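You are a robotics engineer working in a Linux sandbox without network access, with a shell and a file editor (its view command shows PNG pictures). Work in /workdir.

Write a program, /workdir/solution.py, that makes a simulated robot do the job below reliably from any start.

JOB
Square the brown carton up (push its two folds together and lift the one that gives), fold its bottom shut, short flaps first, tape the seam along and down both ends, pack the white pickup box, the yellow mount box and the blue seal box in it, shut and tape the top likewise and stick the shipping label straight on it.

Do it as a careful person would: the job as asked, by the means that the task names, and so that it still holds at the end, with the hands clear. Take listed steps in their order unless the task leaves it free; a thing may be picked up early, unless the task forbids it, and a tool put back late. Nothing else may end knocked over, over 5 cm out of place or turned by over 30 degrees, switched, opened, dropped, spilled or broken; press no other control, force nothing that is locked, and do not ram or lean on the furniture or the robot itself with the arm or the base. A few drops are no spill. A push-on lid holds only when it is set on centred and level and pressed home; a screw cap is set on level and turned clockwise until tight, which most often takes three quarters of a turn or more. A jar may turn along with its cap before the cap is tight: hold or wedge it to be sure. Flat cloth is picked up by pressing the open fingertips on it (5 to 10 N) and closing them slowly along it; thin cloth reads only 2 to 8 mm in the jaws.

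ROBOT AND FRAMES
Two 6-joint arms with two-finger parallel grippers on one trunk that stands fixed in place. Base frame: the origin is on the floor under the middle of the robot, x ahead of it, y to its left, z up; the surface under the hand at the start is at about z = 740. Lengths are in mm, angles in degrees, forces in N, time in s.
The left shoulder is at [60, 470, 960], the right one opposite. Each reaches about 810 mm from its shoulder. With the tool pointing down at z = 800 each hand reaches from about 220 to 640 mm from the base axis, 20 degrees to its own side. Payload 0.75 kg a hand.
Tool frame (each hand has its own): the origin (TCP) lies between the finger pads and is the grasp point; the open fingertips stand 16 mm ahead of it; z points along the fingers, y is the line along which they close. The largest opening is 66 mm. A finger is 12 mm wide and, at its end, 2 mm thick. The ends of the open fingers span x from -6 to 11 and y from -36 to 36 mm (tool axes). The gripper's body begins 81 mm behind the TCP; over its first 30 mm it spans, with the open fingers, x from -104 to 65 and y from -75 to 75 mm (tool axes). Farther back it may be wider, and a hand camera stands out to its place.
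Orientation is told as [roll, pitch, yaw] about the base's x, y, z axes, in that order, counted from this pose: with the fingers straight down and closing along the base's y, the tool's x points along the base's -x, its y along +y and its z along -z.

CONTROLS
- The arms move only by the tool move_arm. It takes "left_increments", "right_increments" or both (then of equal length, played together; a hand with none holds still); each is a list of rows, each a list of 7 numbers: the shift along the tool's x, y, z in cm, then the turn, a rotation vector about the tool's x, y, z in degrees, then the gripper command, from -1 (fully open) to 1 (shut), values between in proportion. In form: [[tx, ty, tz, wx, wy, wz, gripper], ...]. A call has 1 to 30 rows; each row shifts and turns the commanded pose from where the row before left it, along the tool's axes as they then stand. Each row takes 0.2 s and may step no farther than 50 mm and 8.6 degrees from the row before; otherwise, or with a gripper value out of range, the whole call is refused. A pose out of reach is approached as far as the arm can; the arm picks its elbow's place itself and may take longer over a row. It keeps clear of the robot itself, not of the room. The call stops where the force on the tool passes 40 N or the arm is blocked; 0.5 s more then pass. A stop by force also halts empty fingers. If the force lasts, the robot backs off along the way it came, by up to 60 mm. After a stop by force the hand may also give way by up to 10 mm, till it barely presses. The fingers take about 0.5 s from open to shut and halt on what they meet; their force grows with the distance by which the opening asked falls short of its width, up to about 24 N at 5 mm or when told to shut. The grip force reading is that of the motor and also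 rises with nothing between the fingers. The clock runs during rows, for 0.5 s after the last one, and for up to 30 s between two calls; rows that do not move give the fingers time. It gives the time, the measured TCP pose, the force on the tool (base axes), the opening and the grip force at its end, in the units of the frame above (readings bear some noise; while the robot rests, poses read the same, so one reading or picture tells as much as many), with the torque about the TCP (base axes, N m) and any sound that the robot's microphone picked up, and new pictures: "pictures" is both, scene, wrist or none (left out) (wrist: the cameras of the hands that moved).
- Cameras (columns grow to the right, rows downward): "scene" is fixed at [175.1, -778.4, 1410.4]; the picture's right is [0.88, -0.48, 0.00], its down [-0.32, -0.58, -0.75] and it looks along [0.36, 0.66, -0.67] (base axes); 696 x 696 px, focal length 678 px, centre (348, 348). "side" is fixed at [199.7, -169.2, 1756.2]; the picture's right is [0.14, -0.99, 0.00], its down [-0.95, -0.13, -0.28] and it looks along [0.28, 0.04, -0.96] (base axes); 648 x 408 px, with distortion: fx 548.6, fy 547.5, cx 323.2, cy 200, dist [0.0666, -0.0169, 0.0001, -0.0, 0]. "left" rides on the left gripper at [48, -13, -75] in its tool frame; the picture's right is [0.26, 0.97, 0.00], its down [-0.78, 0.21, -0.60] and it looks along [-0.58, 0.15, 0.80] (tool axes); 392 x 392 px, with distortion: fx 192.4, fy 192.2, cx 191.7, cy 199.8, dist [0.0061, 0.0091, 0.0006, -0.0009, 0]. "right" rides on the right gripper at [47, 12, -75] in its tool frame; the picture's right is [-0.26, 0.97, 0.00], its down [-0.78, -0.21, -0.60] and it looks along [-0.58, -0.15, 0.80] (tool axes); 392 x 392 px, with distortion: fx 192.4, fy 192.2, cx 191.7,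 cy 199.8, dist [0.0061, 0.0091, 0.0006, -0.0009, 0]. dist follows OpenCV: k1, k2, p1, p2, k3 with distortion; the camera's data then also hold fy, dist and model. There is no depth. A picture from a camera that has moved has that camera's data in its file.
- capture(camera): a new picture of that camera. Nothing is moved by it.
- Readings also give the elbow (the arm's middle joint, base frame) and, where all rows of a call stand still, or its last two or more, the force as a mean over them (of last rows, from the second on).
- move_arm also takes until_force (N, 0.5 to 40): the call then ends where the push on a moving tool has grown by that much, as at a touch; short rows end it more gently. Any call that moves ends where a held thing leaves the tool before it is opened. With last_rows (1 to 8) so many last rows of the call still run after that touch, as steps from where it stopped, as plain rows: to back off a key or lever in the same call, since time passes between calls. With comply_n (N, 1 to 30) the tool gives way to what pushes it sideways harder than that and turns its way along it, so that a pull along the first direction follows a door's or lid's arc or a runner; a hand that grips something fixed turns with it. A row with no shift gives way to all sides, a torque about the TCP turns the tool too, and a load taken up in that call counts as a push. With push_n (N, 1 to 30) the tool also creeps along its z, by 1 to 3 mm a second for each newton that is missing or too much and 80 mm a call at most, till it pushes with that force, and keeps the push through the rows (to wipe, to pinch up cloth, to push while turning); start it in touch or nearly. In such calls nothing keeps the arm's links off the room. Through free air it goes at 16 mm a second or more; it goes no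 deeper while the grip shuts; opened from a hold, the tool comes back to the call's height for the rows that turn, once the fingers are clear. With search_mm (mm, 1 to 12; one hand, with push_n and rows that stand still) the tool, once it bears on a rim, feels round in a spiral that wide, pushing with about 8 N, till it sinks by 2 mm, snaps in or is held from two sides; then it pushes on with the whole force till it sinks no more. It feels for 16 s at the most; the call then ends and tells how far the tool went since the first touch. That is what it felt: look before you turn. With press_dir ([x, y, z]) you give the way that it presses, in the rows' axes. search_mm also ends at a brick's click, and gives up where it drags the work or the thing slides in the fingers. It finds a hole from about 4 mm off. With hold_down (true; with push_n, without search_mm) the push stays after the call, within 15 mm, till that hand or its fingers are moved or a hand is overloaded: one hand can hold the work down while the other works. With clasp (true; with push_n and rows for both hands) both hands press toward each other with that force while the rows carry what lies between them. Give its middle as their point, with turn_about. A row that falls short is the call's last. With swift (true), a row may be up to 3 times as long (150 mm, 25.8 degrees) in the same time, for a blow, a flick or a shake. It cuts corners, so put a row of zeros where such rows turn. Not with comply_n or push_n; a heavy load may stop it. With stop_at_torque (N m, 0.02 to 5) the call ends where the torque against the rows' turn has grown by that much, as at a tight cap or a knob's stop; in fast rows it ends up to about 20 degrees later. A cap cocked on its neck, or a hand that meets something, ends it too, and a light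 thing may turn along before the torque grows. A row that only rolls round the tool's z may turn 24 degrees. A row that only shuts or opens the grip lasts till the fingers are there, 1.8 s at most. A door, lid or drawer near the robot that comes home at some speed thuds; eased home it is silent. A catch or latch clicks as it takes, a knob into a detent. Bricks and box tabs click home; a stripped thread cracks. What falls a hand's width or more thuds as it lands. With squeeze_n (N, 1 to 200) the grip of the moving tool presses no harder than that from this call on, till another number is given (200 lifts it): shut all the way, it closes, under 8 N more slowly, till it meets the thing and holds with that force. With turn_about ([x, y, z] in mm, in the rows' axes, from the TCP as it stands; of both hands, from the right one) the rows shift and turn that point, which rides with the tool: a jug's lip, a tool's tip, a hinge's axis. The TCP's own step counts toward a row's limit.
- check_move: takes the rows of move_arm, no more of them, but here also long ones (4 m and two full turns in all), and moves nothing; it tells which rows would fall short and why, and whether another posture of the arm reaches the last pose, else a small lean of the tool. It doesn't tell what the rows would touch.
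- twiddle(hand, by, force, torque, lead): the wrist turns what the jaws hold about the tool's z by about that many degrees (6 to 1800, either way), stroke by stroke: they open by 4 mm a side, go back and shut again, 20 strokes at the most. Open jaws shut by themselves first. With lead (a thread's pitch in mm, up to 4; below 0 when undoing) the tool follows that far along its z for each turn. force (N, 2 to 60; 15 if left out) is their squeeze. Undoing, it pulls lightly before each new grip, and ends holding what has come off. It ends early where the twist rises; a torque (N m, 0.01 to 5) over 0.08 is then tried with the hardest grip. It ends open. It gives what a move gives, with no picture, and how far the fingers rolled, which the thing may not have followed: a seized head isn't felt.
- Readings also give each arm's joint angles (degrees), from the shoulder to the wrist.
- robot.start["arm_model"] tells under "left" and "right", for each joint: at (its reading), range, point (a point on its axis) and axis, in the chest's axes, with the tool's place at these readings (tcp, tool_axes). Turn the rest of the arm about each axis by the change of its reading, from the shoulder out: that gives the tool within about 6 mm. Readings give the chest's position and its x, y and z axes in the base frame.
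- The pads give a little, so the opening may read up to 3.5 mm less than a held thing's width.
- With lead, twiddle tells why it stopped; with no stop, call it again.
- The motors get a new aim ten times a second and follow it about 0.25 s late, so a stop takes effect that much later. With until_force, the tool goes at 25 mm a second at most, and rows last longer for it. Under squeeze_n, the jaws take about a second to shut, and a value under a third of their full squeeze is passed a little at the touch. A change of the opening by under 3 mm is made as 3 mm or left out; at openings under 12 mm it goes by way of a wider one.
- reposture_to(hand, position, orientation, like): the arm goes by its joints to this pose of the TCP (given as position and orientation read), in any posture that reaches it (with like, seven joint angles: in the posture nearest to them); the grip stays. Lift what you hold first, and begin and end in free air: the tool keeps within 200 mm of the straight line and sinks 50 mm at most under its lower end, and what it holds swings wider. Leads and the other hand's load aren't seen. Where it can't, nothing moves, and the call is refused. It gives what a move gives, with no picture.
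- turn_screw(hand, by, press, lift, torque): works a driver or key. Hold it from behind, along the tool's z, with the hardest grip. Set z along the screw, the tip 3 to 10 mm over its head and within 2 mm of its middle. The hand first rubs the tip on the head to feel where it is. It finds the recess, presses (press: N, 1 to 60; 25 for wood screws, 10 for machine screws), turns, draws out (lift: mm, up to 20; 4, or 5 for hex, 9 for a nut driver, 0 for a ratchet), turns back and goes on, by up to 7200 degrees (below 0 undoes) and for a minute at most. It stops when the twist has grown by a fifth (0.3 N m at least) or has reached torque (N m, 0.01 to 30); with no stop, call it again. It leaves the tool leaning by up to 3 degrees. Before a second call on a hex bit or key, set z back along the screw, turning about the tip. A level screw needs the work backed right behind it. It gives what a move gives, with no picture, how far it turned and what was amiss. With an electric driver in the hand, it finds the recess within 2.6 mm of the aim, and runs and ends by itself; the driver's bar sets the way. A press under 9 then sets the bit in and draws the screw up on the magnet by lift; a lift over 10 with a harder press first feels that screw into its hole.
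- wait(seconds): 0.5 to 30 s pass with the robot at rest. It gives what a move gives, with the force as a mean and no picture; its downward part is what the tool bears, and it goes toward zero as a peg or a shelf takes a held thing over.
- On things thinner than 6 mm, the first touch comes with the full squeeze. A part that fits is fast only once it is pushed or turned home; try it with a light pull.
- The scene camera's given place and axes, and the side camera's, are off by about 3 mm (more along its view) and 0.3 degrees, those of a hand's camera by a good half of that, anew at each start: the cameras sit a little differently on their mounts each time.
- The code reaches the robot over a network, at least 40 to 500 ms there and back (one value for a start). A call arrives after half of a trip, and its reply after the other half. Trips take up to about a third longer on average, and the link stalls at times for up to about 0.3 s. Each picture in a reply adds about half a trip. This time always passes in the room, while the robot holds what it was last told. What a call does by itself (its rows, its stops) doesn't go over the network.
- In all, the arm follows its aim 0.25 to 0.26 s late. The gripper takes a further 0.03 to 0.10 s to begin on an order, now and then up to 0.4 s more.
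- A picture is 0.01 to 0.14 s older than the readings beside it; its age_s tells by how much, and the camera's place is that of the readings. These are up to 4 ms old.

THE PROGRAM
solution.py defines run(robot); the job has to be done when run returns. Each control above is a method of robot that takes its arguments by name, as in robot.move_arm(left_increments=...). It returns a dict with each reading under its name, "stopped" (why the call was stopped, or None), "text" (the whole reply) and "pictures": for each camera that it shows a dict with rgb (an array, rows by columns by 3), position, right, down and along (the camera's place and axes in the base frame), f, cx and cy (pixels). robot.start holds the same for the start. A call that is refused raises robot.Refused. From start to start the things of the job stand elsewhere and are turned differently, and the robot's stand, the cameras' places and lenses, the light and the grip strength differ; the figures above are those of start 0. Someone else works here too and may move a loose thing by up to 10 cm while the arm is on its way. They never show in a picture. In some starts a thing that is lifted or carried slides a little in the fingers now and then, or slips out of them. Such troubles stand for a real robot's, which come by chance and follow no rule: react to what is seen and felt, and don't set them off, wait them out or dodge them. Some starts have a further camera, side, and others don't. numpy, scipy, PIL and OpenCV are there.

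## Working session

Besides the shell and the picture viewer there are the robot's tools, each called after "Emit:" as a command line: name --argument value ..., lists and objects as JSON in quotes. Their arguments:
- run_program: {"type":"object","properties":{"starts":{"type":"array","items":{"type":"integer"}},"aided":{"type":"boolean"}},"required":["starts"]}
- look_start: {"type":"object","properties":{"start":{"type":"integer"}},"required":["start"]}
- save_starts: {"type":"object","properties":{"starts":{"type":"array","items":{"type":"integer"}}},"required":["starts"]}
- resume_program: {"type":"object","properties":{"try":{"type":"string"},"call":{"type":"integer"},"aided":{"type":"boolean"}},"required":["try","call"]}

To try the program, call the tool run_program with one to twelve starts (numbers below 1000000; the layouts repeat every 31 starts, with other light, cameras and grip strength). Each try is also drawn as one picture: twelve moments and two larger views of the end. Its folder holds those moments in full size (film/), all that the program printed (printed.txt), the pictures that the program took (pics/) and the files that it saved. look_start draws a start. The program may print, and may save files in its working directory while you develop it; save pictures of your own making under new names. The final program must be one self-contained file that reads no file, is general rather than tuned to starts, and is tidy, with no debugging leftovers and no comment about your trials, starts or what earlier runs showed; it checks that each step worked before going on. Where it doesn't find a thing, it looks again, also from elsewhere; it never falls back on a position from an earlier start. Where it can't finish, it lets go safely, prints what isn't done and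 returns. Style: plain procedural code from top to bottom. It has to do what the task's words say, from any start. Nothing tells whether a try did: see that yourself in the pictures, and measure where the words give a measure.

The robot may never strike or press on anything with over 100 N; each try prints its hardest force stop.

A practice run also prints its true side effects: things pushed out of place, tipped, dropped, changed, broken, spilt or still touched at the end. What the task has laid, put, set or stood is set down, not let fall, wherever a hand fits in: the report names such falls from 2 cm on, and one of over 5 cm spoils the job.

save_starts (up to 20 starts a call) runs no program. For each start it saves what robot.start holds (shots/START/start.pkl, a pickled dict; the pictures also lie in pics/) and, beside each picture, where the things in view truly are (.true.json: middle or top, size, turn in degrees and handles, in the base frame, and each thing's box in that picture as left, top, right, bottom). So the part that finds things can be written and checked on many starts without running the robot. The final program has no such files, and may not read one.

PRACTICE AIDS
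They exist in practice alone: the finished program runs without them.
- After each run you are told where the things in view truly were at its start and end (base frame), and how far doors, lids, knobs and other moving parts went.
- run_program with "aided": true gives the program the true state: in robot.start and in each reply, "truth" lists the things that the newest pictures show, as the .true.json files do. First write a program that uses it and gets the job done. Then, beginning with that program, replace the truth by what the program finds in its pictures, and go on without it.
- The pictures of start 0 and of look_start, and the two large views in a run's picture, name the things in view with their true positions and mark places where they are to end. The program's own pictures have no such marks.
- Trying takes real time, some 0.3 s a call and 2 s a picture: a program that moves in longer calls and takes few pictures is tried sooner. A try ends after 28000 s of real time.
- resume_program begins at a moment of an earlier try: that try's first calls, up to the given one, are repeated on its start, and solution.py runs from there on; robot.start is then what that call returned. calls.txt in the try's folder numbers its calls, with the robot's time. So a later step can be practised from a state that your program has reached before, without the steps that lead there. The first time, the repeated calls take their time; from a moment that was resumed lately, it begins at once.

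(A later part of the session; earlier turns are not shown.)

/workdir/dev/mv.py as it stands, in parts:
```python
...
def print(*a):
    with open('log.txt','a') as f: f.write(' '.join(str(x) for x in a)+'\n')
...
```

```bash
cd /workdir; cat runs/032_start10/solution.py | tail -n +5;  for n in 032 034 046 050; do echo "#### $n"; grep -v '^K' runs/${n}_start10/log.txt | cut -c1-150 | tail -22; done; python - <<'E'
import pickle,numpy as np
P=np.array([[*s['left_position'],*s['right_position']] for s in (pickle.load(open(f'shots/{n}/start.pkl','rb')) for n in range(31))])
print(P.min(0),P.max(0))
E
```

```text
def run(robot):
        yaw=-86.6; C=pose([382.2,2.85,740],rz(yaw)); W=lambda u,v,z:(C@[u,v,z,1])[:3]; U=C[:3,0]
        (tl,rl,al,dl),(tr,rr,ar,dr)=((50,90,(3.5,-2,16),3),(46,0,(9.5,0,16),8.5))
        L=lambda u,z:tip('left',W(u-dl,0,z),tl,yaw,rl,at=al)
        R=lambda u,z:tip('right',W(u+dr,0,z),tr,yaw+180,rr,at=ar)
        arc=lambda a,F=0:loaded('right',R(220+150*np.cos(np.radians(a)),150*np.sin(np.radians(a))-6),-U*F)
        loc=lambda s,a:np.round((inv(C)@[*tipat(s,a),1])[:3],1)
        move(right=[arc(70),arc(60),shifted(arc(50),U*20)],step=6,pictures='scene',ok=True); carton('released'); print(loc('right',ar))
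        wait(10); snap('scene'); carton('10 s')
        for top in (104,112):
            move(right=[arc(a,2) for a in range(55,top,8)]+[arc(top,2)],step=8,pictures='scene',ok=True); carton(f'top {top}'); print(loc('left',al),loc('right',ar))
            move(right=[arc(a) for a in range(top-8,55,-8)]+[shifted(arc(50),U*20)],step=8,pictures='scene',ok=True); carton('released')
        move(right=[arc(a,2) for a in range(55,104,8)]+[arc(104,2)],step=8,pictures='scene',ok=True); carton('hold'); wait(15)
        move(right=[arc(a) for a in range(96,55,-8)]+[shifted(arc(50),U*20)],step=8,pictures='scene',ok=True); carton('released')
#### 032
released carton [393.0, -112.0, 742.0] -86.0 0 lW=38.4 rW=38.4 back [400.0, -229.0, 839.0]
[343.    3.8 113.4]
10 s carton [393.0, -112.0, 742.0] -86.0 0 lW=38.4 rW=38.4 back [400.0, -229.0, 839.0]
top 104 carton [393.0, -112.0, 742.0] -86.0 0 lW=38.4 rW=38.4 back [400.0, -230.0, 839.0]
[-0.  -3.6 -0.5] [188.2  -4.6 141.3]
released carton [393.0, -113.0, 742.0] -86.0 0 lW=38.4 rW=38.4 back [400.0, -230.0, 839.0]
top 112 carton [393.0, -113.0, 742.0] -86.0 0 lW=38.4 rW=38.4 back [400.0, -230.0, 839.0]
[ 0.3 -3.8 -0.5] [169.4  -4.6 134.5]
released carton [393.0, -113.0, 742.0] -86.0 0 lW=38.4 rW=38.4 back [400.0, -230.0, 839.0]
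hold carton [393.0, -113.0, 742.0] -86.0 0 lW=38.4 rW=38.4 back [400.0, -230.0, 839.0]
released carton [393.0, -113.0, 742.0] -86.0 0 lW=38.4 rW=38.4 back [400.0, -230.0, 839.0]
#### 034
released carton [399.0, -116.0, 742.0] -88.0 0 lW=85.0 rW=85.0 back [400.0, -129.0, 895.0]
5 s carton [399.0, -116.0, 742.0] -88.0 0 lW=85.0 rW=85.0 back [400.0, -129.0, 895.0]
30 s carton [399.0, -116.0, 742.0] -88.0 0 lW=85.0 rW=85.0 back [400.0, -129.0, 895.0]
#### 046
 carton [309.0, 1.0, 866.0] -87.0 90 bB=0.5 lB=117.8 rB=116.8 bT=4.3 lT=1.3 lW=87.3 rW=87.3 back [462.0, 2.0, 866.0]
[array([-0. ,  0.6, -0.1, -0.6, -0.3, -3.5]), array([ 0.7,  1. , -0. , -0.8,  0. , -2.8])]
STOP stopped in row 6 (left hand): the arm was blocked (hand on something outside); the commanded pose is now the m
(30, 26, 10) t=156.0 l p=[434.  72. 915.] e=[0. 0. 0.] F=[1. 0. 1.] o=65.9 r p=[446. -61. 919.] e=[0. 0. 0.] F=[-3. -1.  1.] o=65.9
 carton [311.0, 2.0, 866.0] -87.0 90 bB=1.5 lB=115.5 rB=114.4 bT=0.6 lT=1.3 lW=87.3 rW=87.3 back [465.0, 3.0, 866.0]
[array([0., 0., 0., 0., 0., 0.]), array([0., 0., 0., 0., 0., 0.])]
STOP stopped in row 9 (left hand): the arm was blocked (hand on something outside); the commanded pose is now the m
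(45, 22, 10) t=158.4 l p=[436.  73. 922.] e=[0. 0. 0.] F=[-5.  4.  0.] o=65.9 r p=[448. -61. 927.] e=[0. 0. 0.] F=[-0. -2.  2.] o=65.9
 carton [314.0, 2.0, 866.0] -87.0 90 bB=1.9 lB=110.0 rB=108.1 bT=0.7 lT=1.3 lW=87.3 rW=87.3 back [468.0, 3.0, 866.0]
[array([0., 0., 0., 0., 0., 0.]), array([0., 0., 0., 0., 0., 0.])]
(60, 20, 10) t=162.7 l p=[415.  59. 935.] e=[ -8.   2. -15.] F=[ 5. -3. 12.] o=65.8 r p=[425. -51. 937.] e=[-13.   2. -18.] F=[ 3.  1. 13.] o=65.2
 carton [310.0, 2.0, 866.0] -87.0 90 bB=41.5 lB=109.9 rB=110.2 bT=-2.5 lT=1.3 lW=87.3 rW=87.3 back [464.0, 1.0, 866.0]
[array([ 0.6,  0.7,  1.2, -1.1, -0.3, -4.3]), array([ 1.1,  0.9,  1.3, -0.8, -0.2, -3.8])]
(70, 18, 10) t=164.1 l p=[407.  57. 936.] e=[ -7.   2. -16.] F=[ 5. -4. 12.] o=65.2 r p=[416. -49. 938.] e=[-12.   1. -18.] F=[ 7.  4. 15.] o=65.2
 carton [312.0, 2.0, 866.0] -88.0 90 bB=53.0 lB=109.5 rB=109.7 bT=-1.3 lT=1.3 lW=87.3 rW=87.3 back [466.0, 1.0, 866.0]
[array([ 0.4,  0.8,  1.1, -0.7, -0. , -2.6]), array([ 1. ,  0.9,  1.4, -0.5, -0.3, -2.4])]
(78, 15, 10) t=165.6 l p=[399.  56. 936.] e=[ -8.   2. -15.] F=[ 5. -2. 12.] o=65.1 r p=[408. -49. 938.] e=[-12.   0. -17.] F=[ 8.  5. 14.] o=65.1
 carton [313.0, 2.0, 866.0] -88.0 90 bB=59.7 lB=109.1 rB=109.3 bT=-0.8 lT=1.3 lW=87.3 rW=87.3 back [466.0, 1.0, 866.0]
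[array([ 0.4,  0.7,  1.2, -0.6, -0.2, -1.3]), array([ 0.9,  0.8,  1.5, -0.2, -0.2, -1.5])]
out t=167.8 l p=[399. 108. 988.] e=[-1.  2.  8.] F=[10. -6. -3.] o=65.9 r p=[410. -97. 988.] e=[-2. -2.  7.] F=[10.  7. -2.] o=65.9
 carton [290.0, 5.0, 866.0] -90.0 90 bB=27.5 lB=79.9 rB=87.9 bT=-1.1 lT=1.3 lW=87.7 rW=87.7 back [444.0, -2.0, 866.0]
[array([-0.2, -1.1,  0.2, -0.1,  0.3,  0.7]), array([ 0. , -1.2,  0.4, -0.3,  0.1,  0.4])]
#### 050
a15 t=216.1 l p=[321.  37. 988.] e=[ 7. -1.  0.] F=[-8. 11.  1.] o=0.0 r p=[458. -11. 936.] e=[-35.  19. -33.] F=[ -5. -14.  19.] o=65.7
 carton [336.0, 45.0, 866.0] -135.0 90 bB=90.1 fB=14.3 lB=89.8 rB=89.8 bT=-0.9 lT=1.3 lW=87.4 rW=87.4 back [439.0, -68.0, 866.0]
a30 t=217.3 l p=[332.  25. 981.] e=[ 6.  0. -0.] F=[-8. 10.  4.] o=0.0 r p=[458. -11. 936.] e=[-32.  17. -33.] F=[ -4. -11.  18.] o=65.7
 carton [335.0, 45.0, 866.0] -135.0 90 bB=90.1 fB=29.3 lB=89.8 rB=89.8 bT=-1.0 lT=1.3 lW=87.4 rW=87.4 back [439.0, -68.0, 866.0]
a45 t=218.6 l p=[342.  15. 971.] e=[ 5.  0. -2.] F=[-7.  9.  5.] o=0.0 r p=[458. -11. 936.] e=[-28.  13. -33.] F=[ -6. -11.  19.] o=65.7
 carton [335.0, 45.0, 866.0] -135.0 90 bB=90.1 fB=45.9 lB=89.8 rB=89.8 bT=-1.1 lT=1.3 lW=87.4 rW=87.4 back [439.0, -68.0, 866.0]
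a60 t=219.8 l p=[349.   8. 958.] e=[ 5. -0. -4.] F=[-6.  9.  6.] o=0.0 r p=[458. -11. 936.] e=[-23.   9. -33.] F=[ 2. -5. 20.] o=65.7
 carton [335.0, 45.0, 866.0] -135.0 90 bB=90.1 fB=63.4 lB=89.8 rB=89.8 bT=-1.0 lT=1.3 lW=87.4 rW=87.4 back [440.0, -68.0, 866.0]
down t=221.9 l p=[353.   5. 934.] e=[ -5.   7. -24.] F=[ 0. -2. 12.] o=0.0 r p=[459. -11. 936.] e=[ -9.   0. -25.] F=[-5. -6. 15.] o=65.7
 carton [336.0, 44.0, 866.0] -135.0 90 bB=90.3 fB=90.3 lB=90.0 rB=90.0 bT=-0.8 lT=1.3 lW=87.4 rW=87.4 back [440.0, -69.0, 866.0]
over t=224.5 l p=[353.   5. 933.] e=[ -5.   6. -24.] F=[-0. -2. 12.] o=0.0 r p=[434.  21. 941.] e=[-8.  5.  2.] F=[9. 5. 3.] o=65.9
 carton [329.0, 50.0, 866.0] -135.0 90 bB=83.6 fB=90.3 lB=90.0 rB=90.0 bT=-1.8 lT=1.3 lW=87.5 rW=87.5 back [434.0, -62.0, 866.0]
held t=227.5 l p=[299.  44. 982.] e=[-4.  2.  5.] F=[ 4. -8. -3.] o=0.0 r p=[433.  21. 936.] e=[ -9.  -3. -29.] F=[-3. -5. 15.] o=65.9
 carton [329.0, 51.0, 866.0] -135.0 90 bB=90.0 fB=90.3 lB=90.0 rB=90.0 bT=-2.0 lT=1.3 lW=87.5 rW=87.5 back [433.0, -62.0, 866.0]
gun t=248.2 l p=[ 460.  338. 1076.] e=[-3.  2. 16.] F=[ 4. -2. -9.] o=21.7 r p=[433.  21. 936.] e=[ -9.  -3. -29.] F=[ 0. -2. 17.] o=65.9
 carton [329.0, 51.0, 866.0] -135.0 90 bB=90.3 fB=90.3 lB=90.0 rB=90.0 bT=-2.0 lT=1.3 lW=87.4 rW=87.4 back [433.0, -62.0, 866.0]
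gun pitch 14.1 inplane -1.1 handle [-39.9  -7.9 -17.8]
[ 282.9  -33.   947.2  266.5 -418.2  987.1] [ 378.4  192.5 1078.   477.6 -103.3 1080.4]
```

```bash
cd /workdir; ls dev; ls runs | tail -80
```

```text
__pycache__
base.py
cal1.pkl
cal1.py
cal2.py
cal3.py
col.py
dry.py
fr.py
gun.py
kt.py
l
mont.py
mv.py
top.py
tp.py
vis.py
003_start0
004_start36
004_start5
005_start5
006_start5
007_start5
008_start5
009_start5
010_start5
011_start5
012_start10
013_start10
014_start10
015_start10
016_start10
017_start10
018_start10
019_start10
020_start10
021_start10
022_start10
023_start10
024_start10
025_start10
026_start10
027_start10
028_start10
029_start10
030_start10
031_start10
032_start10
033_start10
034_start10
035_start10
036_start10
037_start10
038_start10
039_start10
040_start10
041_start10
042_start10
043_start10
044_start10
045_start10
046_start10
047_start10
048_start10
049_start10
050_start10
051_start10
052_start10
053_start10
054_start10
055_start10
056_start10
057_start10
058_start10
059_start10
060_start10
061_start10
062_start10
063_start10
064_start10
065_start10
066_start10
067_start10
```

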